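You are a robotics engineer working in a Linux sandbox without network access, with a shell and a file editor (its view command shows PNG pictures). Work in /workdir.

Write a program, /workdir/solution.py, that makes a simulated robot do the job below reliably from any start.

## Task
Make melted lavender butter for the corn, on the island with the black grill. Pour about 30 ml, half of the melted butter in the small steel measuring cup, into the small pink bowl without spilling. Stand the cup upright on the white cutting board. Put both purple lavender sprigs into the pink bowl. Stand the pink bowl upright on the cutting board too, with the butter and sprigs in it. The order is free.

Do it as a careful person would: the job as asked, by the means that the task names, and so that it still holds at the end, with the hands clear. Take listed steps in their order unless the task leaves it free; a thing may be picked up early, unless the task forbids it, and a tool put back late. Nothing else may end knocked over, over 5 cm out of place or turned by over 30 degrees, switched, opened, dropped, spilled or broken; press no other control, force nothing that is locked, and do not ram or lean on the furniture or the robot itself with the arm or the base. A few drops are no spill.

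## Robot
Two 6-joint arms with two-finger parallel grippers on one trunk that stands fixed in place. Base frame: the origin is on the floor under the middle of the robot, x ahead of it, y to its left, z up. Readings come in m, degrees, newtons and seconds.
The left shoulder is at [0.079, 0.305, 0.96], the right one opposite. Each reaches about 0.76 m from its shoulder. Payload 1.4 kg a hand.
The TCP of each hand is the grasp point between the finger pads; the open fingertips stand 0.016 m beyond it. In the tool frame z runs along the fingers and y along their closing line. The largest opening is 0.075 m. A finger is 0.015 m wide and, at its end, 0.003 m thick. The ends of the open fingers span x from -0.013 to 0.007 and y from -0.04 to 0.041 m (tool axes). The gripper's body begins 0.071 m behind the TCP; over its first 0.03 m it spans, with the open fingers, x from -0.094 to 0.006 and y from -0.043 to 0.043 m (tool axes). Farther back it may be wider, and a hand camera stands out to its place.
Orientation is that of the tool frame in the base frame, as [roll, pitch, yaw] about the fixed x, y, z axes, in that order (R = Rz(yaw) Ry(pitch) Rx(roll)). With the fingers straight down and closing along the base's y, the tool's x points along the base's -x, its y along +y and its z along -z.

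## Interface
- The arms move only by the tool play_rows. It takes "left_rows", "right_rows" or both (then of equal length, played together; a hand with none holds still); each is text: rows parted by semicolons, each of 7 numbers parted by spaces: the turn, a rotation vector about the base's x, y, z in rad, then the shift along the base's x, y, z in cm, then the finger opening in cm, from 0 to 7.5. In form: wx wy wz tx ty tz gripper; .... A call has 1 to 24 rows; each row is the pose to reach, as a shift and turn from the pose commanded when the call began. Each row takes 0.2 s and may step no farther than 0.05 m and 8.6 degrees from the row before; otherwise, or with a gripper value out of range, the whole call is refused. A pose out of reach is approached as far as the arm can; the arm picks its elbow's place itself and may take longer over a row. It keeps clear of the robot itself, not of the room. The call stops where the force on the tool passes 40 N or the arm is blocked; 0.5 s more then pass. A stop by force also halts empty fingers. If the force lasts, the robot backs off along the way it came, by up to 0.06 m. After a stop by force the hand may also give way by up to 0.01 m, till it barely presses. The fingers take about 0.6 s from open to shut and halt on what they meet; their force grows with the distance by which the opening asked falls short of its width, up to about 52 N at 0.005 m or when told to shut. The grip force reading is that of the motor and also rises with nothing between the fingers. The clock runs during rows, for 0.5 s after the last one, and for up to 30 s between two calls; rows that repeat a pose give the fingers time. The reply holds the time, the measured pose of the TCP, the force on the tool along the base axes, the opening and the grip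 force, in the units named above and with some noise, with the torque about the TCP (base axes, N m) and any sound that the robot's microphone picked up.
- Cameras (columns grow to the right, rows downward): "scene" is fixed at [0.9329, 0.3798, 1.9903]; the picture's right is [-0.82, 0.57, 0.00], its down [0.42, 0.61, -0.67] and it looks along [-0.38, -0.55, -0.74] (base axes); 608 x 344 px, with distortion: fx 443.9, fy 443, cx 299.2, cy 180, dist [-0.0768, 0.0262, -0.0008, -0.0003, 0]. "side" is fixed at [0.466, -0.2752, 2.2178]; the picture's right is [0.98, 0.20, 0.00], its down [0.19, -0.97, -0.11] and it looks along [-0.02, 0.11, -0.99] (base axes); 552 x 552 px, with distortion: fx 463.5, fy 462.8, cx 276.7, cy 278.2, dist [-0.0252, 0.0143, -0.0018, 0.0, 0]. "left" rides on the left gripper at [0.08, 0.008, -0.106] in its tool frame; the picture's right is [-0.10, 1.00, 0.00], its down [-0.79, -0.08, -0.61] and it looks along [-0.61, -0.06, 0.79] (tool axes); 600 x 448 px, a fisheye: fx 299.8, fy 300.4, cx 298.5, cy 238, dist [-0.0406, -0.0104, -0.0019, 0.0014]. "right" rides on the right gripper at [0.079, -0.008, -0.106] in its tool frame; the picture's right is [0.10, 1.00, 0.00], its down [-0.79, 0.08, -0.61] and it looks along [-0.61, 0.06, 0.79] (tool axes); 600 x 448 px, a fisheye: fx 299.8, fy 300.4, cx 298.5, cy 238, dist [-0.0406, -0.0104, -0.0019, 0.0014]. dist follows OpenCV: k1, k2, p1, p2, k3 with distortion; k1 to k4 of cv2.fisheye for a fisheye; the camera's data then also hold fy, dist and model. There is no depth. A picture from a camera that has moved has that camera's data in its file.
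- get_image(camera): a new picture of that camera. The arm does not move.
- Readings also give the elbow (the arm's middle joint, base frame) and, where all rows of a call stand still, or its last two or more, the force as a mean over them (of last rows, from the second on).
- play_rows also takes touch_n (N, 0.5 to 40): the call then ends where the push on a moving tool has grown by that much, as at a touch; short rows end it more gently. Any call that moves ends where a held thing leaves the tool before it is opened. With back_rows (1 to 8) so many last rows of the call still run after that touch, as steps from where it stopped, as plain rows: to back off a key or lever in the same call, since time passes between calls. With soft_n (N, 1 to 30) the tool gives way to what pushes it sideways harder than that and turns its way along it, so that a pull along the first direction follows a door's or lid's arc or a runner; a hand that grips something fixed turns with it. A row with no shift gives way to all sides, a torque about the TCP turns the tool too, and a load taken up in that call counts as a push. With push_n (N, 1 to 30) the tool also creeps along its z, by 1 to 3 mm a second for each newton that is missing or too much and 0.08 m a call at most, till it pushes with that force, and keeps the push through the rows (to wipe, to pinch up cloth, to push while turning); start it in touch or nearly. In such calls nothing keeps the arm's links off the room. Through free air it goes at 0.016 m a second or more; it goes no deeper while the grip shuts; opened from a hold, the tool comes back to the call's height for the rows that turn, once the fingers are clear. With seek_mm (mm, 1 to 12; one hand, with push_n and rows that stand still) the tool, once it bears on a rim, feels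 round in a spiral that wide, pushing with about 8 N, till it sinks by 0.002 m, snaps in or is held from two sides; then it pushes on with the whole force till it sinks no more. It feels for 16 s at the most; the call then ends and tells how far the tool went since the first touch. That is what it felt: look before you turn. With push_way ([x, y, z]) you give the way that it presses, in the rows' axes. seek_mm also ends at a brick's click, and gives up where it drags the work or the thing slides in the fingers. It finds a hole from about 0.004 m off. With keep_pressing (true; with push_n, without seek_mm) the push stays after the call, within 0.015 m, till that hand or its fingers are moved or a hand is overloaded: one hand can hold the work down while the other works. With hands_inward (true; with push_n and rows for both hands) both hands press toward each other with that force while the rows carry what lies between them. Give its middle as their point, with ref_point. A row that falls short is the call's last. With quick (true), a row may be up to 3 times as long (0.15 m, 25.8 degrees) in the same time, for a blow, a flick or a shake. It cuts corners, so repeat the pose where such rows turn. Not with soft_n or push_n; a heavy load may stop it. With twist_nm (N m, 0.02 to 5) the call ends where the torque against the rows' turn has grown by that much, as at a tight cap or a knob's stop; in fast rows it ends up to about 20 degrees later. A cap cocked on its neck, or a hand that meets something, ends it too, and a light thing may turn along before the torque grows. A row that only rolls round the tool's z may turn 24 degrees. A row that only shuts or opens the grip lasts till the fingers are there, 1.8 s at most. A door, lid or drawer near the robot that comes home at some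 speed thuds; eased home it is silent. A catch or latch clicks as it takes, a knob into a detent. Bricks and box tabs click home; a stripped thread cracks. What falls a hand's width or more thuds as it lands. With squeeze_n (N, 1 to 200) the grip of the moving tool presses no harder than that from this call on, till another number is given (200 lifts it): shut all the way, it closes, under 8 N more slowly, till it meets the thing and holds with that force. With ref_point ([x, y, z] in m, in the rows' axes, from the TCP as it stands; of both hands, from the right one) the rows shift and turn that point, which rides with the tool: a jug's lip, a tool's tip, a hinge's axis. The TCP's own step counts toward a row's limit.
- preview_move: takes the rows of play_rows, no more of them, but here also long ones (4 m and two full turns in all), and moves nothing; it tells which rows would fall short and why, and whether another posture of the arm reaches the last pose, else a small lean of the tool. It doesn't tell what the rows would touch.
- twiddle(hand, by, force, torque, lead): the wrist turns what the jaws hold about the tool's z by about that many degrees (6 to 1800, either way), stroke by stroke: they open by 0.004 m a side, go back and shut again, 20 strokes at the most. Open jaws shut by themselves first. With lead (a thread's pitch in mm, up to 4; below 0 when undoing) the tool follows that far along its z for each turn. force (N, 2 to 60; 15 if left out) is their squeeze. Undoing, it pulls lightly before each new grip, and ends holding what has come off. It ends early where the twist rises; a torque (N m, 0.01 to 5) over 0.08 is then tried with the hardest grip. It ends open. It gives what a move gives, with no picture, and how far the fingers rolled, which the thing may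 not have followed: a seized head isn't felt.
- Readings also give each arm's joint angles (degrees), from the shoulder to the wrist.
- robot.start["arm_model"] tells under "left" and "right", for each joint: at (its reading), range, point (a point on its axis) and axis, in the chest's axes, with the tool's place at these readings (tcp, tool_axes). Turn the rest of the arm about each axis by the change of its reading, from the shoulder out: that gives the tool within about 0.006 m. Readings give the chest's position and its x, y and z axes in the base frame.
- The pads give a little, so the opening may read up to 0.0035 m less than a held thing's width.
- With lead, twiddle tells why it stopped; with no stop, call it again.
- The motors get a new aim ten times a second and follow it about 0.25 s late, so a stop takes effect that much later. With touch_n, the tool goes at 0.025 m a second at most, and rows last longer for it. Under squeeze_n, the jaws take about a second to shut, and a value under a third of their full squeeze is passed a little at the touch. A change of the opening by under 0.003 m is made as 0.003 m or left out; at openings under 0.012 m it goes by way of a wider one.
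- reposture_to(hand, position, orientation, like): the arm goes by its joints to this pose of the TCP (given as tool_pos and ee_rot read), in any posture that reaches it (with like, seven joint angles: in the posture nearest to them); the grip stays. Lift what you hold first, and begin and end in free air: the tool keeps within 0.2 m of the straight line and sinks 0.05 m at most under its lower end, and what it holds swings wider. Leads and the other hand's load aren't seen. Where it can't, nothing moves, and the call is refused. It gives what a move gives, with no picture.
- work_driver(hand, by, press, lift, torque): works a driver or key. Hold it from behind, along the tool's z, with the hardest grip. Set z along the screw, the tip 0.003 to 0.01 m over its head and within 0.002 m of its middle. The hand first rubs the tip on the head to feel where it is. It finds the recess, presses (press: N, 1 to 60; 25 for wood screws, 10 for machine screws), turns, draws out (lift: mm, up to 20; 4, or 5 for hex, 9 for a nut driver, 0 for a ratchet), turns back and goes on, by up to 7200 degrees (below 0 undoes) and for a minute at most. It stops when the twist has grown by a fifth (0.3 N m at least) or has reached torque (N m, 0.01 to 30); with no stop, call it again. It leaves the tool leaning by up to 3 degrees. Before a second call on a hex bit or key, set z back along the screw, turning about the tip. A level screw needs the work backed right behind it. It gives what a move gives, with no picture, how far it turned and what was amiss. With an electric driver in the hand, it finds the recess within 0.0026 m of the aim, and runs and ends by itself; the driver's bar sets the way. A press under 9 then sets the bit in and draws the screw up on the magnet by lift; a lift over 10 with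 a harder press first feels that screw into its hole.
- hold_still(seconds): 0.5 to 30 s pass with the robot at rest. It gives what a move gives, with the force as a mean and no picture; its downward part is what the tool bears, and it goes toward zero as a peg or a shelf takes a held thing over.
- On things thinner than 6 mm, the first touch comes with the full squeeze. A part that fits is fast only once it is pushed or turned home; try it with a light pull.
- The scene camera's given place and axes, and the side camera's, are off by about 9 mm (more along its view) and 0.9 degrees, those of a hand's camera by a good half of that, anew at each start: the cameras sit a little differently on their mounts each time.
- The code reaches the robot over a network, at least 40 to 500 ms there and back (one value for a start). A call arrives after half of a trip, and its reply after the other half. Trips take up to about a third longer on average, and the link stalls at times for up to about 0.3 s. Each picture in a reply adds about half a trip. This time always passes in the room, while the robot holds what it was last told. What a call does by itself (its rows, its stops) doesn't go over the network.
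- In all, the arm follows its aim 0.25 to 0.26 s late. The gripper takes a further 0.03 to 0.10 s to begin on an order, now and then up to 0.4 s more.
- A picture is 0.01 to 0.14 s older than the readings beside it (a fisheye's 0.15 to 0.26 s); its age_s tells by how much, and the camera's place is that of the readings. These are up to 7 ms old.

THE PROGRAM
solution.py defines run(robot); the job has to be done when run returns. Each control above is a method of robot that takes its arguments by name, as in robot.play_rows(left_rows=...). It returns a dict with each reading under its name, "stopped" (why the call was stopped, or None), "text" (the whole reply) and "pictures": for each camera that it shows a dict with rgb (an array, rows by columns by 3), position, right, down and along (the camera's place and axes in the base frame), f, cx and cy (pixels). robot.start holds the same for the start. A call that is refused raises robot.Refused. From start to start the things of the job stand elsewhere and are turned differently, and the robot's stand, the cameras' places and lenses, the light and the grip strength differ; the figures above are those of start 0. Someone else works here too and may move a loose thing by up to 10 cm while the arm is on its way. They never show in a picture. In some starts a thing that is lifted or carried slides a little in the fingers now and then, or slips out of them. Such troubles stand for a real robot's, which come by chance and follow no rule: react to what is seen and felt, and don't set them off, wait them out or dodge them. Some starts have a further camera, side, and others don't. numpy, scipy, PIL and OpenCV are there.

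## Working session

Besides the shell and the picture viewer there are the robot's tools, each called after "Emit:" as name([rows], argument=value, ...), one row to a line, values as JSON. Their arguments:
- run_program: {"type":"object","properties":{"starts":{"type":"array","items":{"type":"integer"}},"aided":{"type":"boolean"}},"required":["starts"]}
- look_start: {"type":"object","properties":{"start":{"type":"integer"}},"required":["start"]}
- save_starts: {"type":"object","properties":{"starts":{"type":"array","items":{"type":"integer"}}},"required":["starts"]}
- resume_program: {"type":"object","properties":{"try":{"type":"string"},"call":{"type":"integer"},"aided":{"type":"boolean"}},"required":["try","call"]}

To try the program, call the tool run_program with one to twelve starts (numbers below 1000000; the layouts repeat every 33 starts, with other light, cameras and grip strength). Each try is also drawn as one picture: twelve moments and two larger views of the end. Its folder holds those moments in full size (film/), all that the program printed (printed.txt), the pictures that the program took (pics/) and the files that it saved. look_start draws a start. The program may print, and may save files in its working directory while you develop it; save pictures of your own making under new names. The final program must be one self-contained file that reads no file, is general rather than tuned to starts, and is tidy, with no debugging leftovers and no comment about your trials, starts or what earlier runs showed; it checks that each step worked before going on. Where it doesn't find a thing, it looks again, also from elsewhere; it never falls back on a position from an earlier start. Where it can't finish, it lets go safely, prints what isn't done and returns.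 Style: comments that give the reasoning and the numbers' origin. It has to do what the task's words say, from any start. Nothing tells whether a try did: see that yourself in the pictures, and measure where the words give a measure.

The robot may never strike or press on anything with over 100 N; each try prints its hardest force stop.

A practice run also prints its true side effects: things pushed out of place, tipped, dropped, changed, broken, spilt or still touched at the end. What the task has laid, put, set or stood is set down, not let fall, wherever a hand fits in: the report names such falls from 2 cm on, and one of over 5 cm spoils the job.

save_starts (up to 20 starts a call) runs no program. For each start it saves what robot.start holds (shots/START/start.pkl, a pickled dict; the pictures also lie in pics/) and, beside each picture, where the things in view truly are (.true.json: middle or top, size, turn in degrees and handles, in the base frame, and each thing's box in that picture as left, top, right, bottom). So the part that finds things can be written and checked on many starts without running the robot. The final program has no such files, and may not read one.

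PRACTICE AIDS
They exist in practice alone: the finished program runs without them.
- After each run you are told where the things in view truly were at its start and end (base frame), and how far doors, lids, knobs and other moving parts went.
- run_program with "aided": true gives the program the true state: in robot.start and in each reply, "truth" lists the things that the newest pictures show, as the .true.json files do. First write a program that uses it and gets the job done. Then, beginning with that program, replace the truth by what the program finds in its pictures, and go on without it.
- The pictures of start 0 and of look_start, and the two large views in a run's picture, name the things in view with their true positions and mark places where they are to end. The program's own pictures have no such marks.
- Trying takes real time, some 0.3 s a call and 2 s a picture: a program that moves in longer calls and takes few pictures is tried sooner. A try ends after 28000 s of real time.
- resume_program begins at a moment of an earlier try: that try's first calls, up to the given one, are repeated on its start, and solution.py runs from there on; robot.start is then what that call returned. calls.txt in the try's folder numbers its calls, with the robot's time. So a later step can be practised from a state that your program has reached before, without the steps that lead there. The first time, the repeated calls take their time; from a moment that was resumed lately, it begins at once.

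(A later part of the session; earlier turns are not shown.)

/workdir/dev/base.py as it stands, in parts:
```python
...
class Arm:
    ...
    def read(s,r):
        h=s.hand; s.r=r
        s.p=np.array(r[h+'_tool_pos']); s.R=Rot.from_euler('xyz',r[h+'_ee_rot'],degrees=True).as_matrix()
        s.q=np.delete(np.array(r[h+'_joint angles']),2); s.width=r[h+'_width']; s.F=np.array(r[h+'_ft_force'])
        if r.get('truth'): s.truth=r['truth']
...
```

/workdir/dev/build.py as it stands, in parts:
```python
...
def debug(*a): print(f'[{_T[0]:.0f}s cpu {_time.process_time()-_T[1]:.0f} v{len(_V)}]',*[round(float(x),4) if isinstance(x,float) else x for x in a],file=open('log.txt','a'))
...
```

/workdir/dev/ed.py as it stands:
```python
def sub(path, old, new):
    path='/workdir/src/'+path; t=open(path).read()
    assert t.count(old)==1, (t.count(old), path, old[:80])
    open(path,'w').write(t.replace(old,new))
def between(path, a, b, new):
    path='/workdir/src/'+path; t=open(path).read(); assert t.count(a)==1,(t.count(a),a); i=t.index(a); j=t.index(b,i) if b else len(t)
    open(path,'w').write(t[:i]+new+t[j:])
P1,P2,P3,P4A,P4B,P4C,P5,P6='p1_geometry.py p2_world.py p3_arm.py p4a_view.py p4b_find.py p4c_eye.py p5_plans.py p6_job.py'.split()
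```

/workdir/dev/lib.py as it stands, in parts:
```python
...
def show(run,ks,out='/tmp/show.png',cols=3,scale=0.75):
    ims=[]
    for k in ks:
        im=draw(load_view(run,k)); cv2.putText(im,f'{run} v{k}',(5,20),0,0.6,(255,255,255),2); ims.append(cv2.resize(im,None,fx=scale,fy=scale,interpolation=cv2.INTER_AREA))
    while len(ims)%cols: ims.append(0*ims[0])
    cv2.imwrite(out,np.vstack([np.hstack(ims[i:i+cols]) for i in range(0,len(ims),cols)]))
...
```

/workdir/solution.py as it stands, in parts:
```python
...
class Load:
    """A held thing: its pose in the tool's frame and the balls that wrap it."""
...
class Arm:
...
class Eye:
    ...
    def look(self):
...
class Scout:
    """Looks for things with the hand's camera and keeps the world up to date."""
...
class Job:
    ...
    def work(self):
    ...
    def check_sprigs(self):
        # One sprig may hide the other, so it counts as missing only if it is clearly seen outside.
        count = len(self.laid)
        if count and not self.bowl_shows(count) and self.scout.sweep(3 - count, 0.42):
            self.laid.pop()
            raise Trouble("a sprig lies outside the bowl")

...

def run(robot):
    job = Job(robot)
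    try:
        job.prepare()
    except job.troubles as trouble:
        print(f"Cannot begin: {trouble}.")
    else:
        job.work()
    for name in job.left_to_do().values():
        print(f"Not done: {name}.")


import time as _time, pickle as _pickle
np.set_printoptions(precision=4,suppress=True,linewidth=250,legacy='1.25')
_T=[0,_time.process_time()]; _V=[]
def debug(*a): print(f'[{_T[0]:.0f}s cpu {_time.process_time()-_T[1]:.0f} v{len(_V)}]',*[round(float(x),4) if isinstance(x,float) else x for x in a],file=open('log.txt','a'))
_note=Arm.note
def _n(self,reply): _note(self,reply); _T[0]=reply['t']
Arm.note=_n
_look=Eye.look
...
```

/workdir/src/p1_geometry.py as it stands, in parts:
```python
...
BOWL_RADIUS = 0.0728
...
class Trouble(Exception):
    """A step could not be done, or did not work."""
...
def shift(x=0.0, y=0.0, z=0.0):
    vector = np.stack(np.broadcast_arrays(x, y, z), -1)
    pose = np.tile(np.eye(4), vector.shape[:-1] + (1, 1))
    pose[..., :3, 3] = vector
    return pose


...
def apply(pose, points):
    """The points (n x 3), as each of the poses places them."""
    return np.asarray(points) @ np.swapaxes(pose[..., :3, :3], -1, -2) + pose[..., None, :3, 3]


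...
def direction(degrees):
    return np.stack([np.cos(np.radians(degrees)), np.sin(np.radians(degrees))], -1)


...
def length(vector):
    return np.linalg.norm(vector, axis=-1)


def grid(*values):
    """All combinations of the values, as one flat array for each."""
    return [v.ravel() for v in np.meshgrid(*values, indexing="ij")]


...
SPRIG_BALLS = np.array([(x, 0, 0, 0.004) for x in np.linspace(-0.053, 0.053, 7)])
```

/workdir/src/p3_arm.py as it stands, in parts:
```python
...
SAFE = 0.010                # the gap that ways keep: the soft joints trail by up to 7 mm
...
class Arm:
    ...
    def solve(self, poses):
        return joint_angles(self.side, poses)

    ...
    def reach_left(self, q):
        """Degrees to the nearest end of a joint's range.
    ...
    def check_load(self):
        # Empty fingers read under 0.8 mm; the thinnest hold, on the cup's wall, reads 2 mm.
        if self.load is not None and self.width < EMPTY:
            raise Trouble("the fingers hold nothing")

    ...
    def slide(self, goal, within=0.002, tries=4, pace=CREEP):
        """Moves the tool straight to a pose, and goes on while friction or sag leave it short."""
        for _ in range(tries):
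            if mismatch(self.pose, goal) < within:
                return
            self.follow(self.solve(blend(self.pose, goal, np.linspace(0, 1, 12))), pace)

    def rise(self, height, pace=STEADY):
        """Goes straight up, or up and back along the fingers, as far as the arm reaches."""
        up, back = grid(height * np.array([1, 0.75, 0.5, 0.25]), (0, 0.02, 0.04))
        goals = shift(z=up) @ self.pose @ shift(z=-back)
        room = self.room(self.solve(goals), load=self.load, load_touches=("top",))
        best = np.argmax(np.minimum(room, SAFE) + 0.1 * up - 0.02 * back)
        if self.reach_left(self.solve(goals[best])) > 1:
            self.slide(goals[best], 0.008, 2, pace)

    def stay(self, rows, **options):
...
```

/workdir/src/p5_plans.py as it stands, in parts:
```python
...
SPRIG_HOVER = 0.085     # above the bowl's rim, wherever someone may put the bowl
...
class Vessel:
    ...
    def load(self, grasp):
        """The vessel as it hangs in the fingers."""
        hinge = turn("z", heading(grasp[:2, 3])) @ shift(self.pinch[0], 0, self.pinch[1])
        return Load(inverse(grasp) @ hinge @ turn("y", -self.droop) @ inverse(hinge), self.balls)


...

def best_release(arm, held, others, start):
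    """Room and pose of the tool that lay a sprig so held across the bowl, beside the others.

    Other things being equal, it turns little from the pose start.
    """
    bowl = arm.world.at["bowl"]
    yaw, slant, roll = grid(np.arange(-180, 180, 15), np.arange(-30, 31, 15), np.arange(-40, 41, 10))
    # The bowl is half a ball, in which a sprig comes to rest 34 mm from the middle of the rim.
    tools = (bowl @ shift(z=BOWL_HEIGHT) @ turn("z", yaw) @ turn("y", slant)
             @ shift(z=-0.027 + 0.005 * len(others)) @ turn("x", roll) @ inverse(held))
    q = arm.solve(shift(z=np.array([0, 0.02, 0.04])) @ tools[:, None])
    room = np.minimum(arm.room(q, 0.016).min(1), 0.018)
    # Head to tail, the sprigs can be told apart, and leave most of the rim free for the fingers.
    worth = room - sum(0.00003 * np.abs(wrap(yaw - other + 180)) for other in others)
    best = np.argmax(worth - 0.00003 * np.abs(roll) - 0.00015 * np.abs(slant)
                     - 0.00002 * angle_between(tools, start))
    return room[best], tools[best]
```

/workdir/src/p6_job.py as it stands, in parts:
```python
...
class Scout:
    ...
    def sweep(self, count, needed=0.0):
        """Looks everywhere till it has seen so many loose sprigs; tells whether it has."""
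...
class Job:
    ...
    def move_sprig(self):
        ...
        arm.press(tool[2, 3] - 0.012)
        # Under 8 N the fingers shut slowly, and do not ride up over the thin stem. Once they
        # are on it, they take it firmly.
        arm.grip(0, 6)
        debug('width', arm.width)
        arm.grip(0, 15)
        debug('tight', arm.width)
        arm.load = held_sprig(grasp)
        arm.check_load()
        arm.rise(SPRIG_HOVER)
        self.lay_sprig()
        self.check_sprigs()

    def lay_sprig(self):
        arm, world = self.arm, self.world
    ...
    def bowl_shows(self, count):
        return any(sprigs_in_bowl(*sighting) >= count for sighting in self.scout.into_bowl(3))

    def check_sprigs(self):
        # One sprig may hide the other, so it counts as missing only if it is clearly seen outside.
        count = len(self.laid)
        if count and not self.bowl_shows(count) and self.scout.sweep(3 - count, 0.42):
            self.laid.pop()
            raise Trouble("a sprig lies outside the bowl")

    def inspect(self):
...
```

```bash
cd /workdir; sed -n '/STEP move_sprig/,$p' runs/037_start318/log.txt | cut -c1-330 | head -90; cat runs/037_start318/printed.txt | tail -20
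```

```text
[249s cpu 42 v25] STEP move_sprig
[255s cpu 43 v26] hover sprig [0.0034 0.001  0.    ] 0.0 0.0262 along skew pitch lean [ 7.  0. 20. -0.] None
[259s cpu 44 v27] low look sprig True [ 0.0016 -0.0013  0.    ] 0.0
[270s cpu 44 v27] pressed [0.0021 0.0027 0.0023]
[275s cpu 44 v27] width 0.0065
[277s cpu 44 v27] tight 0.0065
[283s cpu 44 v27] over 0.0948
[284s cpu 44 v28] hover bowl [ 0.0006 -0.0013  0.0001]
[284s cpu 44 v28] release 0.018 0.0065
[296s cpu 45 v29] lines [0.914  0.2629]
[296s cpu 45 v29] STEP move_sprig
[304s cpu 46 v30] not seen from hover
[320s cpu 49 v32] hover sprig [ 0.009  -0.0111  0.    ] 40.0 -0.0784 along skew pitch lean [  8.   0. -10.  -0.] None
[329s cpu 50 v33] hover sprig [0.0075 0.0041 0.    ] 0.0 0.0091 along skew pitch lean [-7.  0. 40. -0.] None
[333s cpu 51 v34] low look sprig True [0.0031 0.0001 0.    ] 0.0
[341s cpu 51 v34] pressed [0.002  0.0005 0.002 ]
[346s cpu 51 v34] width 0.0061
[348s cpu 51 v34] tight 0.0036
[350s cpu 51 v34] miss [-0.0074 -0.004  -0.0161] 3.3242 []
[354s cpu 51 v34] over 0.096
[356s cpu 52 v35] TROUBLE the bowl is not under the sprig
[394s cpu 57 v40] TROUBLE in recovery the bowl was not found
[394s cpu 57 v40] STEP move_sprig
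[400s cpu 57 v41] hover sprig [ 0.0882 -0.0385  0.    ] 24.0 -0.0116 along skew pitch lean [-7.  0. 40. -0.] None
[400s cpu 58 v41] TROUBLE the hand does not get at the sprig
[404s cpu 58 v41] STEP move_bowl
[410s cpu 59 v42] not seen from hover
[435s cpu 64 v47] TROUBLE the bowl was not found
[439s cpu 64 v47] STEP move_bowl
[445s cpu 65 v48] not seen from hover
[464s cpu 67 v51] hover bowl [ 0.0629  0.0277 -0.0092] 0.0
[468s cpu 68 v52] not seen from hover
[496s cpu 72 v57] hover bowl [-0.0068  0.0084  0.0005] 0.0
[501s cpu 73 v58] low look bowl False [0. 0. 0.] 0.0
[504s cpu 73 v58] miss [-0.0025  0.0151 -0.0112] 2.863 []
[508s cpu 73 v59] not seen from hover
[536s cpu 78 v64] TROUBLE the bowl was not found
[540s cpu 78 v64] STEP move_sprig
[540s cpu 79 v64] TROUBLE the hand does not get at the sprig
[544s cpu 79 v64] STEP move_sprig
[544s cpu 79 v64] TROUBLE the hand does not get at the sprig
[545s cpu 79 v64] STEP move_bowl
[550s cpu 80 v65] not seen from hover
[567s cpu 83 v68] hover bowl [ 0.0129 -0.0043  0.0011] 0.0
[570s cpu 83 v69] not seen from hover
[573s cpu 83 v69] miss [ 0.0076  0.0005 -0.0117] 1.3303 []
[611s cpu 89 v76] hover bowl [ 0.0022  0.0455 -0.0004] 0.0
[614s cpu 90 v77] not seen from hover
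[644s cpu 95 v82] hover bowl [ 0.0084  0.0072 -0.0063] 0.0
[647s cpu 95 v83] low look bowl False [0. 0. 0.] 0.0
[647s cpu 95 v83] grasp -90.0 0.0139
[655s cpu 95 v83] at grasp [ 0.0018 -0.0004  0.0001]
[656s cpu 95 v83] width 0.004
[661s cpu 95 v83] lifted [ 0.0005 -0.0017  1.      0.0002  0.0003  0.0314] 0.0032
[661s cpu 95 v83] TROUBLE the bowl has slid in the fingers
[661s cpu 95 v83] TROUBLE in recovery there is no room to stand the bowl
[661s cpu 95 v83] place bowl 0.022 [ 0.6586 -0.2622] 0.09
[675s cpu 95 v83] TROUBLE in recovery nothing bears the bowl
[696s cpu 99 v86] STEP move_bowl
[707s cpu 99 v87] hover bowl [-0.0001 -0.0041 -0.0002] 0.0
[710s cpu 100 v88] low look bowl True [0. 0. 0.] 0.0
[710s cpu 100 v88] grasp -120.0 0.0148
[719s cpu 100 v88] at grasp [ 0.0001  0.0002 -0.0002]
[721s cpu 100 v88] width 0.0047
[724s cpu 100 v88] miss [-0.0082 -0.0159 -0.0242] 6.9055 []
[727s cpu 100 v88] miss [-0.0087 -0.0163 -0.0231] 6.5862 []
[729s cpu 100 v88] miss [-0.005  -0.0137 -0.0132] 4.5409 []
[731s cpu 100 v88] miss [-0.0043 -0.0129 -0.0122] 4.302 []
[733s cpu 100 v88] TROUBLE the arm was stopped: stopped in row 4 (right hand): the arm was blocked; the commanded pose is now the measured one
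[733s cpu 100 v88] place bowl 0.016 [ 0.6436 -0.262 ] 0.075
[737s cpu 100 v88] miss [ 0.0052  0.0143 -0.012 ] 1.9983 []
[742s cpu 100 v88] stood [-0.0067 -0.023   0.9997  0.0011  0.0031  0.0146] 0.0043
[757s cpu 101 v90] STEP move_sprig
[762s cpu 102 v91] hover sprig [-0.0256  0.0364  0.    ] 40.0 -0.0805 along skew pitch lean [ 6.  0. 30. -0.] None
[767s cpu 102 v92] hover sprig [-0.0032  0.0008  0.    ] 0.0 0.0167 along skew pitch lean [ 7.  0. 10.  8.] None
[772s cpu 103 v93] low look sprig True [ 0.0011 -0.0003  0.    ] 0.0
[783s cpu 103 v93] pressed [ 0.0002 -0.0037  0.0052]
[789s cpu 103 v93] width 0.0032
[791s cpu 103 v93] tight 0.0029
[799s cpu 104 v93] over 0.0961
[800s cpu 104 v94] hover bowl [ 0.0009 -0.0025  0.0032]
[800s cpu 104 v94] release 0.0157 0.0029
[810s cpu 104 v94] miss [-0.0004  0.0033  0.0132] 1.6001 []
[816s cpu 104 v95] lines [0.8676 0.2596]
[828s cpu 105 v96] lines [0.9594 0.1663]
[833s cpu 105 v97] lines [0.9211 0.0887]
[955s cpu 122 v109] STEP inspect
[991s cpu 126 v114] lines [0.8748 0.1613]
[1004s cpu 126 v115] lines [0.9574 0.0963]
[1009s cpu 127 v116] lines [0.8311 0.0188]
Could not put the sprigs into the bowl yet: the bowl is not under the sprig.
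While recovering: the bowl was not found.
Could not put the sprigs into the bowl yet: the hand does not get at the sprig.
Could not stand the bowl on the board yet: the bowl was not found.
Could not stand the bowl on the board yet: the bowl was not found.
Could not put the sprigs into the bowl yet: the hand does not get at the sprig.
Could not put the sprigs into the bowl yet: the hand does not get at the sprig.
Could not stand the bowl on the board yet: the bowl has slid in the fingers.
While recovering: there is no room to stand the bowl.
While recovering: nothing bears the bowl.
Could not stand the bowl on the board yet: the arm was stopped: stopped in row 4 (right hand): the arm was blocked; the commanded pose is now the measured one.
```

View /workdir/runs/037_start318/film.png

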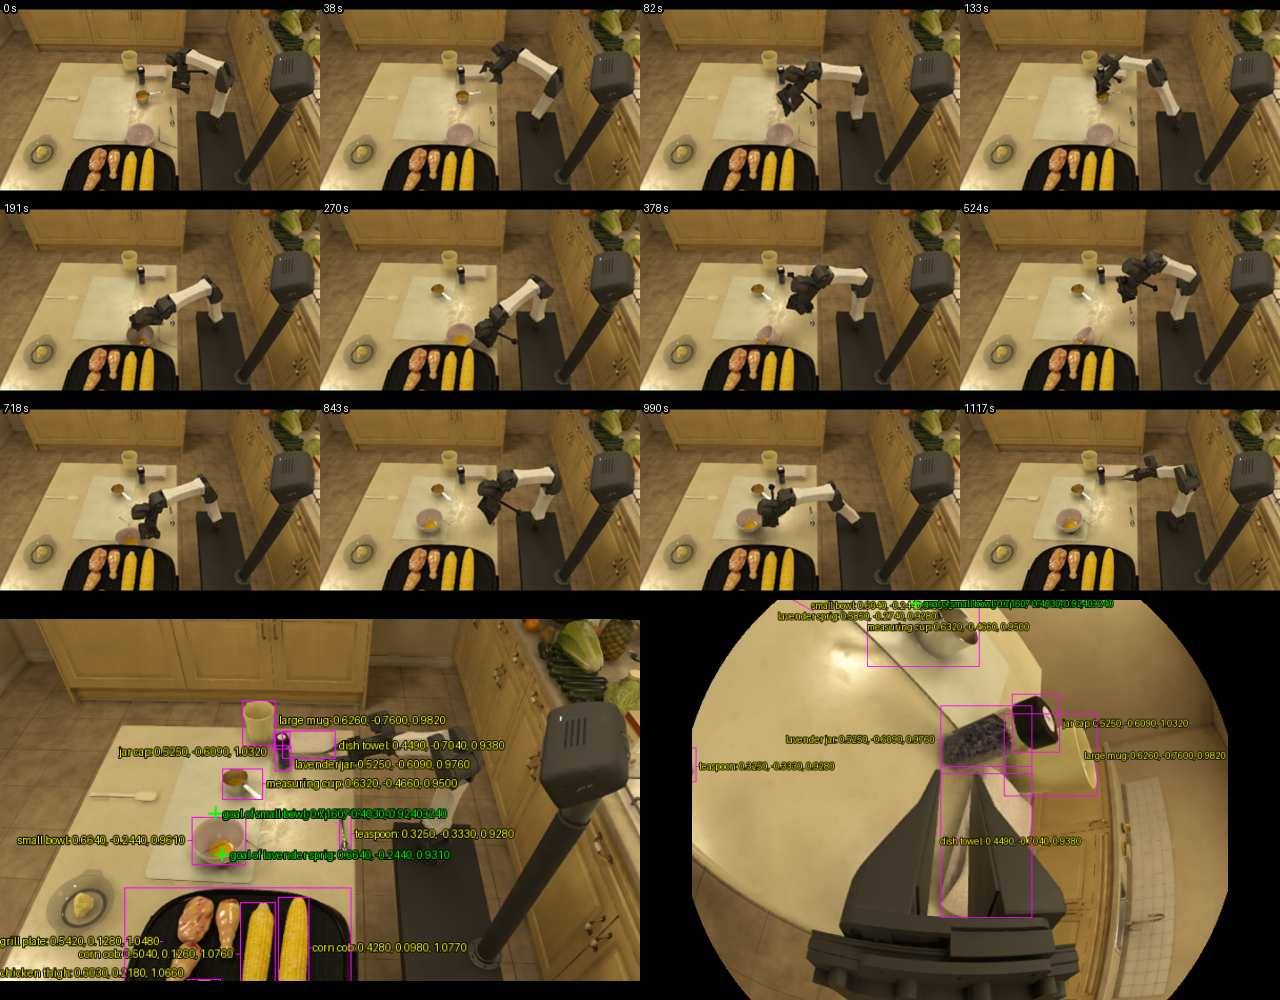

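```bash
cd /workdir/dev; sed -n '/^def show/,/^def /p' lib.py | head -30; python3 -c "
from lib import *
show('037_start318',[25,26,27,28,29,31,32,33,34])"
```

```text
def show(run,ks,out='/tmp/show.png',cols=3,scale=0.75):
    ims=[]
    for k in ks:
        im=draw(load_view(run,k)); cv2.putText(im,f'{run} v{k}',(5,20),0,0.6,(255,255,255),2); ims.append(cv2.resize(im,None,fx=scale,fy=scale,interpolation=cv2.INTER_AREA))
    while len(ims)%cols: ims.append(0*ims[0])
    cv2.imwrite(out,np.vstack([np.hstack(ims[i:i+cols]) for i in range(0,len(ims),cols)]))
def survey_of(run):
```

View /tmp/show.png

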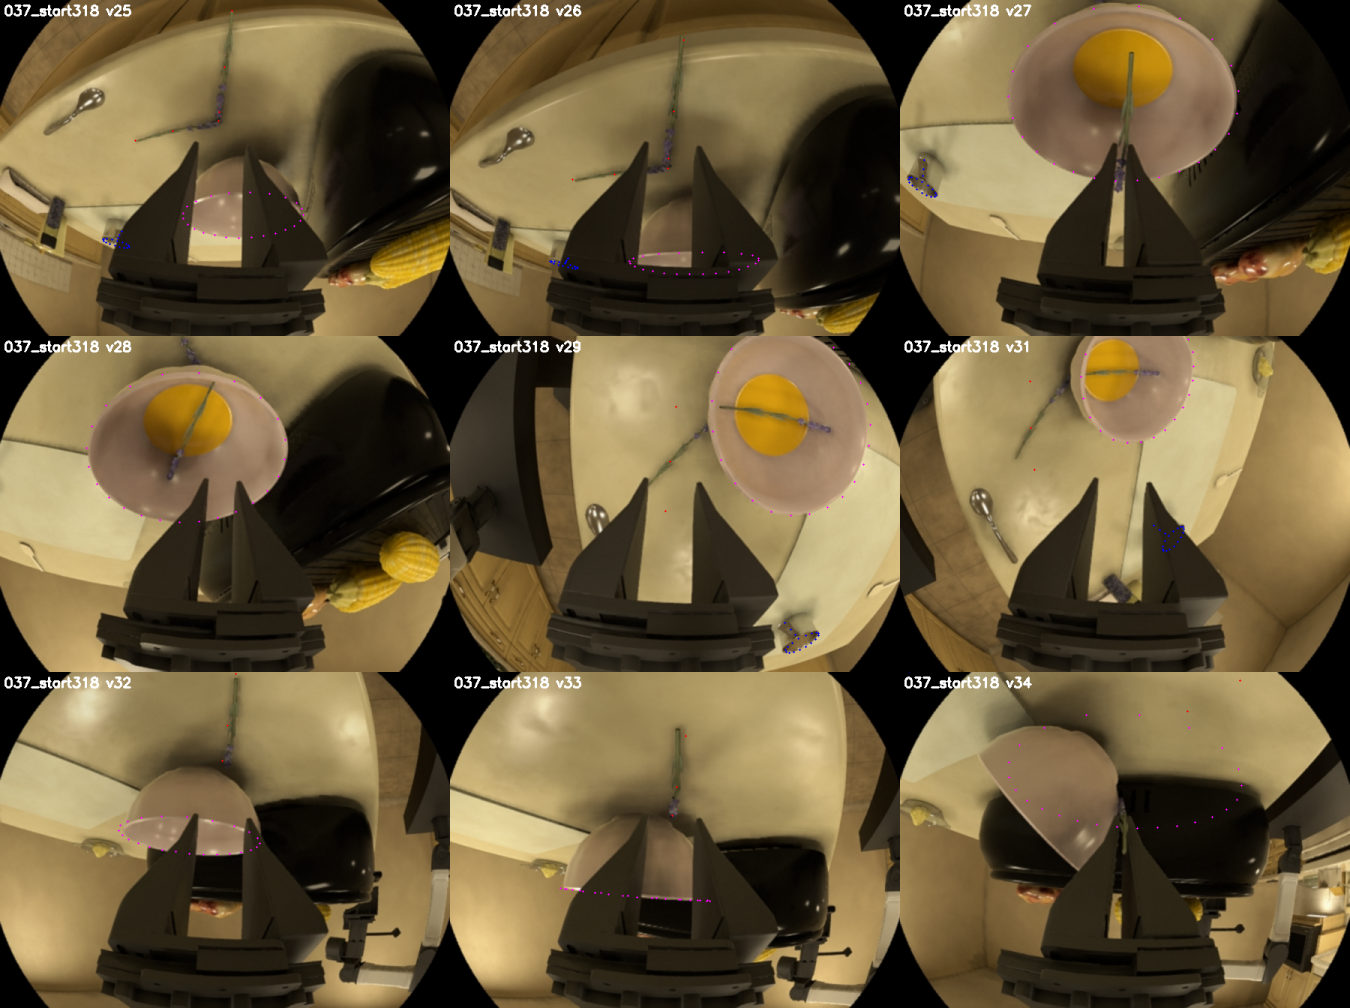

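```bash
cd /workdir; python3 - <<'E'
import sys; sys.path.insert(0,'/workdir/dev')
from ed import *
sub(P5,'''def best_release(arm, held, others, start):''','''def drawn_out(arm):
    """The nearest pose of the tool from which the held sprig rises clear of the bowl's belly."""
    far, towards = grid(np.arange(0, 0.071, 0.01), np.arange(-180, 180, 15))
    pulls = far[:, None] * direction(towards)
    tools = shift(pulls[:, 0], pulls[:, 1], np.minimum(far, 0.004)) @ arm.pose
    points = apply(tools @ arm.load.pose, SPRIG_BALLS[:, :3])
    clear = length(points[..., :2] - arm.world.at["bowl"][:2, 3]).min(1) - BOWL_RADIUS
    room = arm.room(arm.solve(tools), None, arm.load, ("top",), ("top",))
    return tools[np.argmax(np.minimum(clear, 0.015) + 2 * np.minimum(room, 0.003) - 0.05 * far)]


def best_release(arm, held, others, start):''')
sub(P6,'''        arm.check_load()
        arm.rise(SPRIG_HOVER)
        self.lay_sprig()''','''        arm.check_load()
        debug('draw', (drawn_out(arm) - arm.pose)[:3, 3])
        # An end that lies under the bowl would tip it over on the way up.
        arm.slide(drawn_out(arm), 0.004, 2)
        arm.rise(SPRIG_HOVER)
        self.lay_sprig()''')
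sub(P3,'''        goals = shift(z=up) @ self.pose @ shift(z=-back)
        room = self.room(self.solve(goals), load=self.load, load_touches=("top",))
        best = np.argmax(np.minimum(room, SAFE) + 0.1 * up - 0.02 * back)
        if self.reach_left(self.solve(goals[best])) > 1:
            self.slide(goals[best], 0.008, 2, pace)
''','''        # Empty fingers begin close to what they let go, but a load has to be clear on its way too.
        shares = np.array([1] if self.load is None else [0.5, 0.75, 1])
        ways = shift(z=np.outer(up, shares)) @ self.pose @ shift(z=-np.outer(back, shares))
        room = self.room(self.solve(ways), load=self.load, load_touches=("top",)).min(1)
        goal = ways[np.argmax(np.minimum(room, SAFE) + 0.1 * up - 0.02 * back), -1]
        if self.reach_left(self.solve(goal)) > 1:
            self.slide(goal, 0.008, 2, pace)
''')
sub(P6,'''        if count and not self.bowl_shows(count) and self.scout.sweep(3 - count, 0.42):
            self.laid.pop()
            raise Trouble("a sprig lies outside the bowl")
''','''        if count and not self.bowl_shows(count):
            if self.scout.sweep(3 - count, 0.42):
                self.laid.pop()
                raise Trouble("a sprig lies outside the bowl")
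            print("Not sure: a sprig that was laid is seen neither in the bowl nor outside it.")
''')
E
python3 dev/build.py; grep -n "" runs/037_start318/calls.txt | awk -F'[ :]' 'NR>=150 && NR<=182' | cut -c1-110
```

```text
150:150 332.0 s play_rows
151:151 333.3 s hold_still
152:152 333.7 s get_image
153:153 336.1 s play_rows
154:154 337.8 s play_rows
155:155 339.4 s play_rows
156:156 341.1 s play_rows
157:157 342.7 s play_rows
158:158 344.3 s play_rows
159:159 346.0 s play_rows
160:160 347.9 s play_rows
161:161 350.4 s play_rows
162:162 351.7 s play_rows
163:163 354.1 s play_rows
164:164 355.5 s hold_still
165:165 355.9 s get_image
166:166 358.1 s play_rows
167:167 359.8 s play_rows
168:168 361.5 s play_rows
169:169 363.1 s play_rows
170:170 364.7 s play_rows
171:171 366.4 s play_rows
172:172 368.1 s play_rows
173:173 370.3 s play_rows
174:174 372.0 s play_rows
175:175 373.3 s hold_still
176:176 373.7 s get_image
177:177 378.3 s play_rows
178:178 379.6 s hold_still
179:179 380.0 s get_image
180:180 382.6 s play_rows
181:181 384.0 s hold_still
182:182 384.4 s get_image
```

Emit:
run_program(starts=[318,351,384])

```text
start 318: the program ran to its end; ended at 403 s after 194 calls; force stops 0; side effects: none; picture: runs/038_start318/film.png
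truly, at the start (base frame, m): measuring cup middle [0.464, -0.463, 0.946], turned -163.0 degrees; small bowl middle [0.487, -0.149, 0.957], turned -177.0 degrees; cutting board top [0.716, -0.402, 0.924], turned 90.0 degrees; lavender sprig middle [0.331, -0.136, 0.924], turned -20.0 degrees; pink bowl top [0.487, -0.149, 0.927], turned -177.0 degrees; lavender sprig middle [0.394, -0.206, 0.924], turned 94.0 degrees; teaspoon middle [0.325, -0.333, 0.928], turned -83.0 degrees; electric grill cord middle [0.449, 0.534, 0.93]; corn cob middle [0.428, 0.098, 1.077], turned -90.0 degrees; jar cap middle [0.525, -0.609, 1.032], turned 117.0 degrees; lavender jar middle [0.525, -0.609, 0.976], turned 117.0 degrees; dish towel middle [0.449, -0.704, 0.938], its own corners [[0.524, -0.667, 0.934], [0.523, -0.738, 0.927], [0.542, -0.737, 0.939], [0.554, -0.69, 0.926]], 20% lying open; corn cob middle [0.504, 0.126, 1.076], turned 90.0 degrees; chicken thigh middle [0.603, 0.218, 1.066]; grill plate middle [0.542, 0.128, 1.048], turned 90.0 degrees; electric grill plug middle [0.4, 0.733, 1.015], turned 0.0 degrees
truly, at the end (base frame, m): measuring cup middle [0.638, -0.467, 0.95], turned 136.0 degrees; small bowl middle [0.654, -0.314, 0.961], turned 161.0 degrees; cutting board top [0.716, -0.402, 0.924], turned 90.0 degrees; lavender sprig middle [0.65, -0.32, 0.965], turned -27.0 degrees; pink bowl top [0.654, -0.314, 0.931], turned 161.0 degrees; lavender sprig middle [0.657, -0.326, 0.97], turned 97.0 degrees; electric grill cord middle [0.449, 0.534, 0.93]; cutting board middle [0.716, -0.402, 0.922], turned 89.0 degrees; corn cob middle [0.428, 0.098, 1.077], turned -90.0 degrees; chicken drumstick middle [0.579, 0.046, 1.066]; teaspoon middle [0.325,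 -0.333, 0.928], turned -83.0 degrees; chicken thigh middle [0.652, 0.041, 1.065]; corn cob middle [0.504, 0.126, 1.076], turned 90.0 degrees; chicken thigh middle [0.603, 0.218, 1.066]; grill plate middle [0.542, 0.128, 1.048], turned 90.0 degrees; jar cap middle [0.525, -0.609, 1.032], turned 117.0 degrees

start 351: the program ran to its end; ended at 361 s after 211 calls; force stops 0; side effects: none; picture: runs/038_start351/film.png
truly, at the start (base frame, m): measuring cup middle [0.464, -0.463, 0.946], turned -163.0 degrees; small bowl middle [0.487, -0.149, 0.957], turned -177.0 degrees; cutting board top [0.716, -0.402, 0.924], turned 90.0 degrees; lavender sprig middle [0.331, -0.136, 0.924], turned -20.0 degrees; pink bowl top [0.487, -0.149, 0.927], turned -177.0 degrees; lavender sprig middle [0.394, -0.206, 0.924], turned 94.0 degrees; teaspoon middle [0.325, -0.333, 0.928], turned -83.0 degrees; electric grill cord middle [0.449, 0.534, 0.93]; corn cob middle [0.428, 0.098, 1.077], turned -90.0 degrees; jar cap middle [0.525, -0.609, 1.032], turned 117.0 degrees; lavender jar middle [0.525, -0.609, 0.976], turned 117.0 degrees; dish towel middle [0.449, -0.704, 0.938], its own corners [[0.524, -0.667, 0.934], [0.523, -0.738, 0.927], [0.542, -0.737, 0.939], [0.554, -0.69, 0.926]], 20% lying open; corn cob middle [0.504, 0.126, 1.076], turned 90.0 degrees; chicken thigh middle [0.603, 0.218, 1.066]; grill plate middle [0.542, 0.128, 1.048], turned 90.0 degrees; electric grill plug middle [0.4, 0.733, 1.015], turned 0.0 degrees
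truly, at the end (base frame, m): measuring cup middle [0.632, -0.461, 0.95], turned 178.0 degrees; small bowl middle [0.653, -0.283, 0.961], turned 118.0 degrees; cutting board top [0.716, -0.402, 0.924], turned 90.0 degrees; lavender sprig middle [0.652, -0.284, 0.963], turned -63.0 degrees; pink bowl top [0.653, -0.283, 0.931], turned 118.0 degrees; lavender sprig middle [0.654, -0.291, 0.97], turned 73.0 degrees; cutting board middle [0.716, -0.402, 0.922], turned 89.0 degrees; chicken drumstick middle [0.579, 0.046, 1.066]; chicken thigh middle [0.652, 0.041, 1.065]; teaspoon middle [0.325, -0.333, 0.928], turned -83.0 degrees; jar cap middle [0.525, -0.609, 1.032], turned 117.0 degrees; lavender jar middle [0.525, -0.609, 0.976], turned 117.0 degrees; electric grill plug middle [0.4, 0.733, 1.015], turned 0.0 degrees; electric grill cord middle [0.449, 0.534, 0.93]; corn cob middle [0.504, 0.126, 1.076], turned 90.0 degrees; grill plate middle [0.542, 0.128, 1.048], turned 90.0 degrees

start 384: the program ran to its end; ended at 382 s after 209 calls; force stops 0; side effects: none; picture: runs/038_start384/film.png
truly, at the start (base frame, m): measuring cup middle [0.464, -0.463, 0.946], turned -163.0 degrees; small bowl middle [0.487, -0.149, 0.957], turned -177.0 degrees; cutting board top [0.716, -0.402, 0.924], turned 90.0 degrees; lavender sprig middle [0.331, -0.136, 0.924], turned -20.0 degrees; pink bowl top [0.487, -0.149, 0.927], turned -177.0 degrees; lavender sprig middle [0.394, -0.206, 0.924], turned 94.0 degrees; teaspoon middle [0.325, -0.333, 0.928], turned -83.0 degrees; electric grill cord middle [0.449, 0.534, 0.93]; corn cob middle [0.428, 0.098, 1.077], turned -90.0 degrees; jar cap middle [0.525, -0.609, 1.032], turned 117.0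 degrees; lavender jar middle [0.525, -0.609, 0.976], turned 117.0 degrees; dish towel middle [0.449, -0.704, 0.938], its own corners [[0.524, -0.667, 0.934], [0.523, -0.738, 0.927], [0.542, -0.737, 0.939], [0.554, -0.69, 0.926]], 20% lying open; corn cob middle [0.504, 0.126, 1.076], turned 90.0 degrees; chicken thigh middle [0.603, 0.218, 1.066]; grill plate middle [0.542, 0.128, 1.048], turned 90.0 degrees; electric grill plug middle [0.4, 0.733, 1.015], turned 0.0 degrees
truly, at the end (base frame, m): measuring cup middle [0.633, -0.473, 0.95], turned -167.0 degrees; small bowl middle [0.654, -0.28, 0.961], turned 151.0 degrees; cutting board top [0.716, -0.402, 0.924], turned 90.0 degrees; lavender sprig middle [0.653, -0.282, 0.964], turned -32.0 degrees; pink bowl top [0.654, -0.28, 0.931], turned 151.0 degrees; lavender sprig middle [0.658, -0.285, 0.968], turned 107.0 degrees; cutting board middle [0.716, -0.402, 0.922], turned 89.0 degrees; chicken drumstick middle [0.579, 0.046, 1.066]; chicken thigh middle [0.652, 0.041, 1.065]; teaspoon middle [0.325, -0.333, 0.928], turned -83.0 degrees; corn cob middle [0.504, 0.126, 1.076], turned 90.0 degrees; grill plate middle [0.542, 0.128, 1.048], turned 90.0 degrees; electric grill plug middle [0.4, 0.733, 1.015], turned 0.0 degrees; jar cap middle [0.525, -0.609, 1.032], turned 117.0 degrees; corn cob middle [0.428, 0.098, 1.077], turned -90.0 degrees; electric grill cord middle [0.449, 0.534, 0.93]
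```

```bash
cd /workdir; for s in 318 351 384; do echo == $s; grep -E "draw|hover sprig|TROUBLE|miss|tight|not seen" runs/038_start$s/log.txt | cut -c1-200; done; sed -n 1,3p runs/037_start318/log.txt | cut -c1-600; cat dev/build.py; cat src/p4c_eye.py
```

```text
== 318
[246s cpu 44 v26] hover sprig [0.0006 0.0015 0.    ] 0.0 0.0262 along skew pitch lean [ 7.  0. 20. -0.] None
[265s cpu 45 v27] tight 0.0061
[265s cpu 45 v27] draw [0. 0. 0.]
[293s cpu 47 v30] hover sprig [0.0015 0.0015 0.    ] 4.0 0.0131 along skew pitch lean [  8.   0. -10.  -0.] None
[314s cpu 48 v31] tight 0.0058
[314s cpu 48 v31] draw [0. 0. 0.]
[353s cpu 50 v35] miss [-0.0101 -0.0029 -0.0179] 4.4852 []
== 351
[130s cpu 39 v15] miss [-0.0053  0.0008 -0.0143] 2.1 []
[228s cpu 46 v28] hover sprig [ 0.0016 -0.0013  0.    ] 0.0 0.0262 along skew pitch lean [ 7.  0. 20. -0.] None
[243s cpu 47 v29] tight 0.0053
[243s cpu 47 v29] draw [0. 0. 0.]
[265s cpu 50 v32] hover sprig [0.003 0.    0.   ] 4.0 0.0124 along skew pitch lean [  8.   0. -10.  -0.] None
[284s cpu 51 v33] tight 0.0054
[284s cpu 51 v33] draw [0. 0. 0.]
[316s cpu 53 v37] miss [-0.003  -0.0045 -0.0133] 3.0341 []
[334s cpu 53 v37] miss [0.0037 0.0018 0.0113] 2.4814 []
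== 384
[139s cpu 41 v15] miss [-0.0062  0.0007 -0.0182] 3.2977 []
[242s cpu 48 v28] hover sprig [-0.0132  0.0002  0.    ] 0.0 0.0262 along skew pitch lean [ 7.  0. 20. -0.] None
[260s cpu 49 v29] tight 0.0057
[260s cpu 49 v29] draw [0. 0. 0.]
[285s cpu 52 v32] hover sprig [ 0.0015 -0.0001  0.    ] 0.0 0.0116 along skew pitch lean [  8.   0. -10.  -0.] None
[303s cpu 53 v33] tight 0.0048
[303s cpu 53 v33] draw [0. 0. 0.]
[338s cpu 55 v37] miss [-0.0112 -0.004  -0.0176] 4.7912 []
[44s cpu 13 v7] calib True [-0.1878 -0.4998 -0.1265  0.1689  2.1955  2.9108] [ 0.0003  0.0039  0.0129 -0.4187  0.4572  0.117 ] True 14
[92s cpu 35 v11] world [ 0.716  -0.4133 -1.    ] [0.562  0.1267 2.    ] [array([ 0.516 , -0.6133,  0.04  ,  1.05  ]), array([ 0.62  , -0.7572,  0.065 ,  1.05  ])] {'bowl': (array([ 0.4905, -0.1564,  0.92  ]), 0.0), 'cup': (array([ 0.5028, -0.4568,  0.92  ]), -162.0)} [(array([ 0.3946, -0.2149,  0.924 ]), 92.0), (array([ 0.3312, -0.1397,  0.924 ]), -19.999999999999993)]
[92s cpu 35 v11] STEP pour
"""python3 dev/build.py [final]: joins src/ into solution.py; the practice build keeps the debug lines."""
import glob,sys,re
text=''.join(open(f).read() for f in sorted(glob.glob('/workdir/src/p*.py')))
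if 'final' in sys.argv:
    text=''.join(l for l in text.splitlines(True) if not l.lstrip().startswith('debug('))
else:
    text+='''

import time as _time, pickle as _pickle
np.set_printoptions(precision=4,suppress=True,linewidth=250,legacy='1.25')
_T=[0,_time.process_time()]; _V=[]
def debug(*a): print(f'[{_T[0]:.0f}s cpu {_time.process_time()-_T[1]:.0f} v{len(_V)}]',*[round(float(x),4) if isinstance(x,float) else x for x in a],file=open('log.txt','a'))
_note=Arm.note
def _n(self,reply): _note(self,reply); _T[0]=reply['t']
Arm.note=_n
_look=Eye.look
def _l(self):
    v=_look(self); c=copy.copy(v); c.image=v.image.astype(np.uint8); d=dict(c.__dict__,width=self.arm.width,tool=self.arm.pose,load=None if self.arm.load is None else self.arm.load.pose,at=dict(self.arm.world.at),sprigs=list(self.arm.world.sprigs),board=self.arm.world.board,grill=self.arm.world.grill,mount=self.mount,offsets=self.arm.offsets,side=self.arm.side,posts=self.arm.world.posts)
    d['image']=cv2.imencode('.png',c.image)[1]; d['clear']=np.packbits(v.clear); _pickle.dump(d,open(f'my_v{len(_V):03d}.pkl','wb')); _V.append(0); return v
Eye.look=_l
'''
open('/workdir/solution.py','w').write(text)


# ---------------------------------------------------------------------------------------------
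# The hand's camera.
# ---------------------------------------------------------------------------------------------
def fingertips(opening):
    """The middles of the edges with which the fingers end, on the camera's side."""
    return np.array([(0.005, sign * (opening / 2 + 0.0015), FINGERTIP) for sign in (-1, 1)])


class Eye:
    def __init__(self, robot, arm):
        self.robot, self.arm = robot, arm
        self.first = View(robot.start["pictures"][arm.name])
        self.given_mount = inverse(arm.read_pose) @ self.first.pose     # on the tool
        self.mount, self.seat = self.given_mount, np.zeros(6)
        self.white = None

    def place(self, view, opening, load=None):
        """Blanks out the gripper and its load in a view."""
        balls = hand_balls(opening)
        to_camera = inverse(self.mount)
        corners = np.r_[np.eye(3), -np.eye(3)]
        fingers = balls[balls[:, 2] > -0.08]
        parts = [(to_camera, fingers[fingers[:, 1] * sign > 0]) for sign in (-1, 1)]
        parts.append((to_camera, np.array([(x, y, z, 0.004) for x in (0.004, -0.09)
                                           for y in (-0.05, 0.05) for z in (-0.068, -0.15)])))
        if load is not None:
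            # One outline round both a cup and its handle would also hide what lies beside them.
            # What sticks out far swings by some mm with the load's seat in the fingers.
            far = length(load.balls[:, :2]) > 0.045
            parts += [(to_camera @ load.pose, part)
                      for part in (load.balls[~far], load.balls[far] + [0, 0, 0, 0.006])]
        for pose, part in parts:
            view.hide(apply(pose, (part[:, None, :3] + part[:, None, 3:] * corners).reshape(-1, 3)))
        return view

    def look(self):
        # A picture is up to 0.26 s old, and the arm has to have been at rest by then.
        self.arm.wait(0.5)
        view = View(self.robot.get_image(camera=self.arm.name)["pictures"][self.arm.name])
        view.read_q, view.pose = self.arm.read_q, self.arm.pose @ self.mount
        self.place(view, self.arm.width, self.arm.load)
        worktop = cells((0.58, view.pose[1, 3]), (0.24, 0.3), 0.01, TOP)
        if self.white is None:
            balance([view], worktop)
        else:
            view.expose(self.white, worktop)
        return view

    def sight(self, opening, load=None):
        """Gives a test of whether points would be in the picture from poses of the tool."""
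        blank = copy.copy(self.first)
        blank.clear = blank.clear.copy()
        self.place(blank, opening, load)
        return lambda tool, points: blank.shows(
            blank.project(apply(inverse(tool @ self.mount), points)))

    def viewpoints(self, wanted, distances, count=30000):
        """Random joint angles, clear of everything, from which all the wanted points are seen."""
        arm, target = self.arm, np.mean(wanted, 0)
        swing, tilt, lean, roll, far, across, up = arm.random.uniform(
            (-25, -5, -30, -130, distances[0], -0.5, -0.7), (25, 65, 30, 130, distances[1], 0.5, 0),
            (count, 7)).T
        ahead = heading(target - shoulder(arm.side))
        cameras = (turn("z", ahead + swing) @ turn("y", -tilt)
                   @ turn("x", lean) @ turn("z", roll) @ FINGERS_DOWN @ self.mount)
        ray = np.c_[across, up, np.ones(count)]
        ray = (cameras[:, :3, :3] @ (ray / length(ray)[:, None])[..., None])[..., 0]
        cameras[:, :3, 3] = target - far[:, None] * ray
        tools = cameras @ inverse(self.mount)
        q = arm.solve(tools)
        # From under 33 degrees above the worktop, rims are too flat to be measured well.
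        q = q[self.sight(arm.opening)(tools, wanted).all(1) & (-ray[:, 2] > np.sin(np.radians(33)))
              & (arm.reach_left(q) > 4) & (np.abs(arm.side * q[:, 0] - ahead) < 40)]
        # The fingers stay above the bowl's rim, wherever someone may put the bowl meanwhile.
        q = q[tool_pose(arm.side, q)[:, 2, 3] > TOP + BOWL_HEIGHT + 0.04]
        return q[arm.room(q) > 0.02]

    def calibrate(self, views, tips, sightings, board=None):
        """Finds the joints' offsets and the camera's seat, and corrects the views by them.

        They are what makes all views agree on where each thing is, and the fingertips appear
        where they do. sightings: (view, rim, middle of the rim in the camera's frame).
        Gives the median miss, which is under 1 if all is as expected.
        """
        arm = self.arm
        rims = list(dict.fromkeys(rim for _, rim, _ in sightings))
        which = np.array([rims.index(rim) for _, rim, _ in sightings])
        where = [views.index(view) for view, _, _ in sightings]
        seen = np.array([middle for _, _, middle in sightings])
        read_q = np.array([view.read_q for view in views])
        edges = [] if board is None else [board_edges(view, board) for view in views]
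        board = np.zeros(3) if board is None else board

        def residuals(values):
            mount = self.given_mount @ small_pose(values[6:12])
            to_camera = inverse(tool_pose(arm.side, read_q + values[:6]) @ mount)
            middles = np.c_[values[15:].reshape(-1, 2), [TOP + rim.height for rim in rims]]
            expected = apply(to_camera[where], middles[which, None])[:, 0]
            # Slack in the joints leaves 1.5 mm, and 0.6 pixels of a rim's size tell its distance.
            misses = [(expected * (length(seen) / length(expected))[:, None] - seen) / 0.0015,
                      np.log(length(expected) / length(seen)) / length(seen)
                      * [500 * rims[k].radius for k in which]]
            for pose, (points, pixels, across) in zip(to_camera, edges):
                points = apply(pose @ board_pose(board + values[12:15]), points)
                misses.append(((views[0].project(points) - pixels) * across).sum(1) / 2)
            if tips is not None:
                misses.append(2 * (views[0].project(apply(inverse(mount), fingertips(OPEN))) - tips))
            return np.concatenate([miss.ravel() for miss in misses])

        places = np.array([apply(view.pose, [middle])[0, :2] for view, _, middle in sightings])
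        values = np.r_[arm.offsets, self.seat, 0, 0, 0,
                       np.ravel([np.median(places[which == k], 0) for k in range(len(rims))])]
        # The errors that the robot's description names: degrees for joints, m and degrees for
        # the camera's seat. The places of the things are free.
        priors = np.r_[1, 1, 1.5, 2.5, 2.5, 2.5, 0.005, 0.005, 0.012, 0.5, 0.5, 0.5, 0.1, 0.1, 10,
                       [10] * 2 * len(rims)]
        for scale in (30, 8, 2) if not edges else (4, 1.5):
            values = robust_fit(residuals, values, priors, scale, 4)
        arm.offsets, self.seat = values[:6], values[6:12]
        self.mount = self.given_mount @ small_pose(self.seat)
        for view in views:
            view.pose = tool_pose(arm.side, view.read_q + arm.offsets) @ self.mount
        return np.median(np.abs(residuals(values)))


def spread_out(candidates, start, count):
    """So many of these joint angles as differ most, in an order that keeps the ways short."""
    chosen = list(candidates[np.argsort(length(candidates - start))[:1]])
    while len(chosen) < count:
        apart = length((candidates[:, None] - np.array(chosen)) * [2, 1, 1, 1, 1.3, 0.5]).min(1)
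        chosen.append(candidates[np.argmax(apart)])
    tour = [start]
    while chosen:
        tour.append(chosen.pop(np.argmin(length(np.array(chosen) - tour[-1]))))
    return tour[1:]
```

```bash
cd /workdir; cp solution.py /tmp/sol_038.py; python3 - <<'E'
import pickle,numpy as np
d=pickle.load(open('runs/037_start318/my_v033.pkl','rb')); d4=pickle.load(open('runs/037_start318/my_v034.pkl','rb')); d32=pickle.load(open('runs/037_start318/my_v032.pkl','rb'))
L=lambda a:repr(np.asarray(a).round(5).tolist())
t=open('solution.py').read()+f'''
def run(robot):
    job=Job(robot); w=job.world
    w.board=np.array({L(d['board'])}); w.grill=np.array({L(d['grill'])}); w.posts=[np.array(p) for p in {L(d['posts'])}]; w.edge=0.296; w.unsure=False
    w.at={{'bowl':np.array({L(d['at']['bowl'])}),'cup':np.array({L(d['at']['cup'])})}}
    w.sprigs=[np.array({L(d['sprigs'][0])})]
    job.arm=arm=Arm(robot,'right',w); arm.offsets=np.array({L(d['offsets'])})
    robot.start['pictures']=robot.get_image(camera='right')['pictures']
    job.eye=Eye(robot,arm); job.eye.mount=np.array({L(d['mount'])}); job.scout=Scout(job.eye); job.scout.handle_known=True
    job.poured=30; job.laid=[0]; arm.opening=0
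    arm.load=Load(np.array({L(d4['load'])}),SPRIG_BALLS)
    debug('draw',(drawn_out(arm)-arm.pose)[:3,3])
    job.eye.look()
    arm.slide(drawn_out(arm), 0.004, 2)
    job.eye.look()
    arm.rise(SPRIG_HOVER)
    job.eye.look()
    job.lay_sprig(); job.check_sprigs(); job.work()
'''
open('solution.py','w').write(t)
E
```

```text
(no output)
```

Emit:
resume_program(try="037_start318", call=160)

```text
start 318: the program ran to its end; ended at 447 s after 59 calls; force stops 0; side effects: none; picture: runs/039_start318/film.png
truly, at the start (base frame, m): measuring cup middle [0.464, -0.463, 0.946], turned -163.0 degrees; small bowl middle [0.487, -0.149, 0.957], turned -177.0 degrees; cutting board top [0.716, -0.402, 0.924], turned 90.0 degrees; lavender sprig middle [0.331, -0.136, 0.924], turned -20.0 degrees; pink bowl top [0.487, -0.149, 0.927], turned -177.0 degrees; lavender sprig middle [0.394, -0.206, 0.924], turned 94.0 degrees; teaspoon middle [0.325, -0.333, 0.928], turned -83.0 degrees; electric grill cord middle [0.449, 0.534, 0.93]; corn cob middle [0.428, 0.098, 1.077], turned -90.0 degrees; jar cap middle [0.525, -0.609, 1.032], turned 117.0 degrees; lavender jar middle [0.525, -0.609, 0.976], turned 117.0 degrees; dish towel middle [0.449, -0.704, 0.938], its own corners [[0.524, -0.667, 0.934], [0.523, -0.738, 0.927], [0.542, -0.737, 0.939], [0.554, -0.69, 0.926]], 20% lying open; corn cob middle [0.504, 0.126, 1.076], turned 90.0 degrees; chicken thigh middle [0.603, 0.218, 1.066]; grill plate middle [0.542, 0.128, 1.048], turned 90.0 degrees; electric grill plug middle [0.4, 0.733, 1.015], turned 0.0 degrees
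truly, at the end (base frame, m): measuring cup middle [0.632, -0.465, 0.95], turned 136.0 degrees; small bowl middle [0.654, -0.248, 0.961], turned 143.0 degrees; cutting board top [0.716, -0.402, 0.924], turned 90.0 degrees; lavender sprig middle [0.654, -0.249, 0.963], turned -38.0 degrees; pink bowl top [0.654, -0.248, 0.931], turned 143.0 degrees; lavender sprig middle [0.64, -0.239, 0.966], turned 17.0 degrees; chicken drumstick middle [0.579, 0.046, 1.066]; chicken thigh middle [0.652, 0.041, 1.065]; electric grill cord middle [0.449, 0.534, 0.93]; corn cob middle [0.428, 0.098, 1.077], turned -90.0 degrees; cutting board middle [0.716, -0.402, 0.922], turned 89.0 degrees; corn cob middle [0.504, 0.126, 1.076], turned 90.0 degrees; grill plate middle [0.542, 0.128, 1.048], turned 90.0 degrees; electric grill middle [0.542, 0.128, 0.98], turned 90.0 degrees; chicken drumstick middle [0.659, 0.152, 1.066]; teaspoon middle [0.325, -0.333, 0.928], turned -83.0 degrees
```

```bash
cd /workdir; cp /tmp/sol_038.py solution.py; cut -c1-200 runs/039_start318/log.txt | head -12; cd dev; python3 -c "
from lib import *
show('039_start318',[0,1,2])"
```

```text
[348s cpu 0 v0] draw [-0.05   0.     0.004]
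[365s cpu 1 v3] over 0.09
[367s cpu 2 v4] hover bowl [-0.0013  0.0033  0.0005]
[367s cpu 2 v4] release 0.018 0.0036
[379s cpu 2 v5] lines [1.     0.8152]
[379s cpu 2 v5] STEP move_bowl
[384s cpu 3 v6] hover bowl [-0.0008 -0.0013 -0.0003] 0.0
[389s cpu 3 v7] low look bowl True [0. 0. 0.] 0.0
[389s cpu 3 v7] grasp -150.0 0.0148
[394s cpu 3 v7] at grasp [ 0.0001 -0.0017 -0.0007]
[395s cpu 3 v7] width 0.0072
[398s cpu 3 v7] miss [-0.0066 -0.0027 -0.0172] 3.8527 []
```

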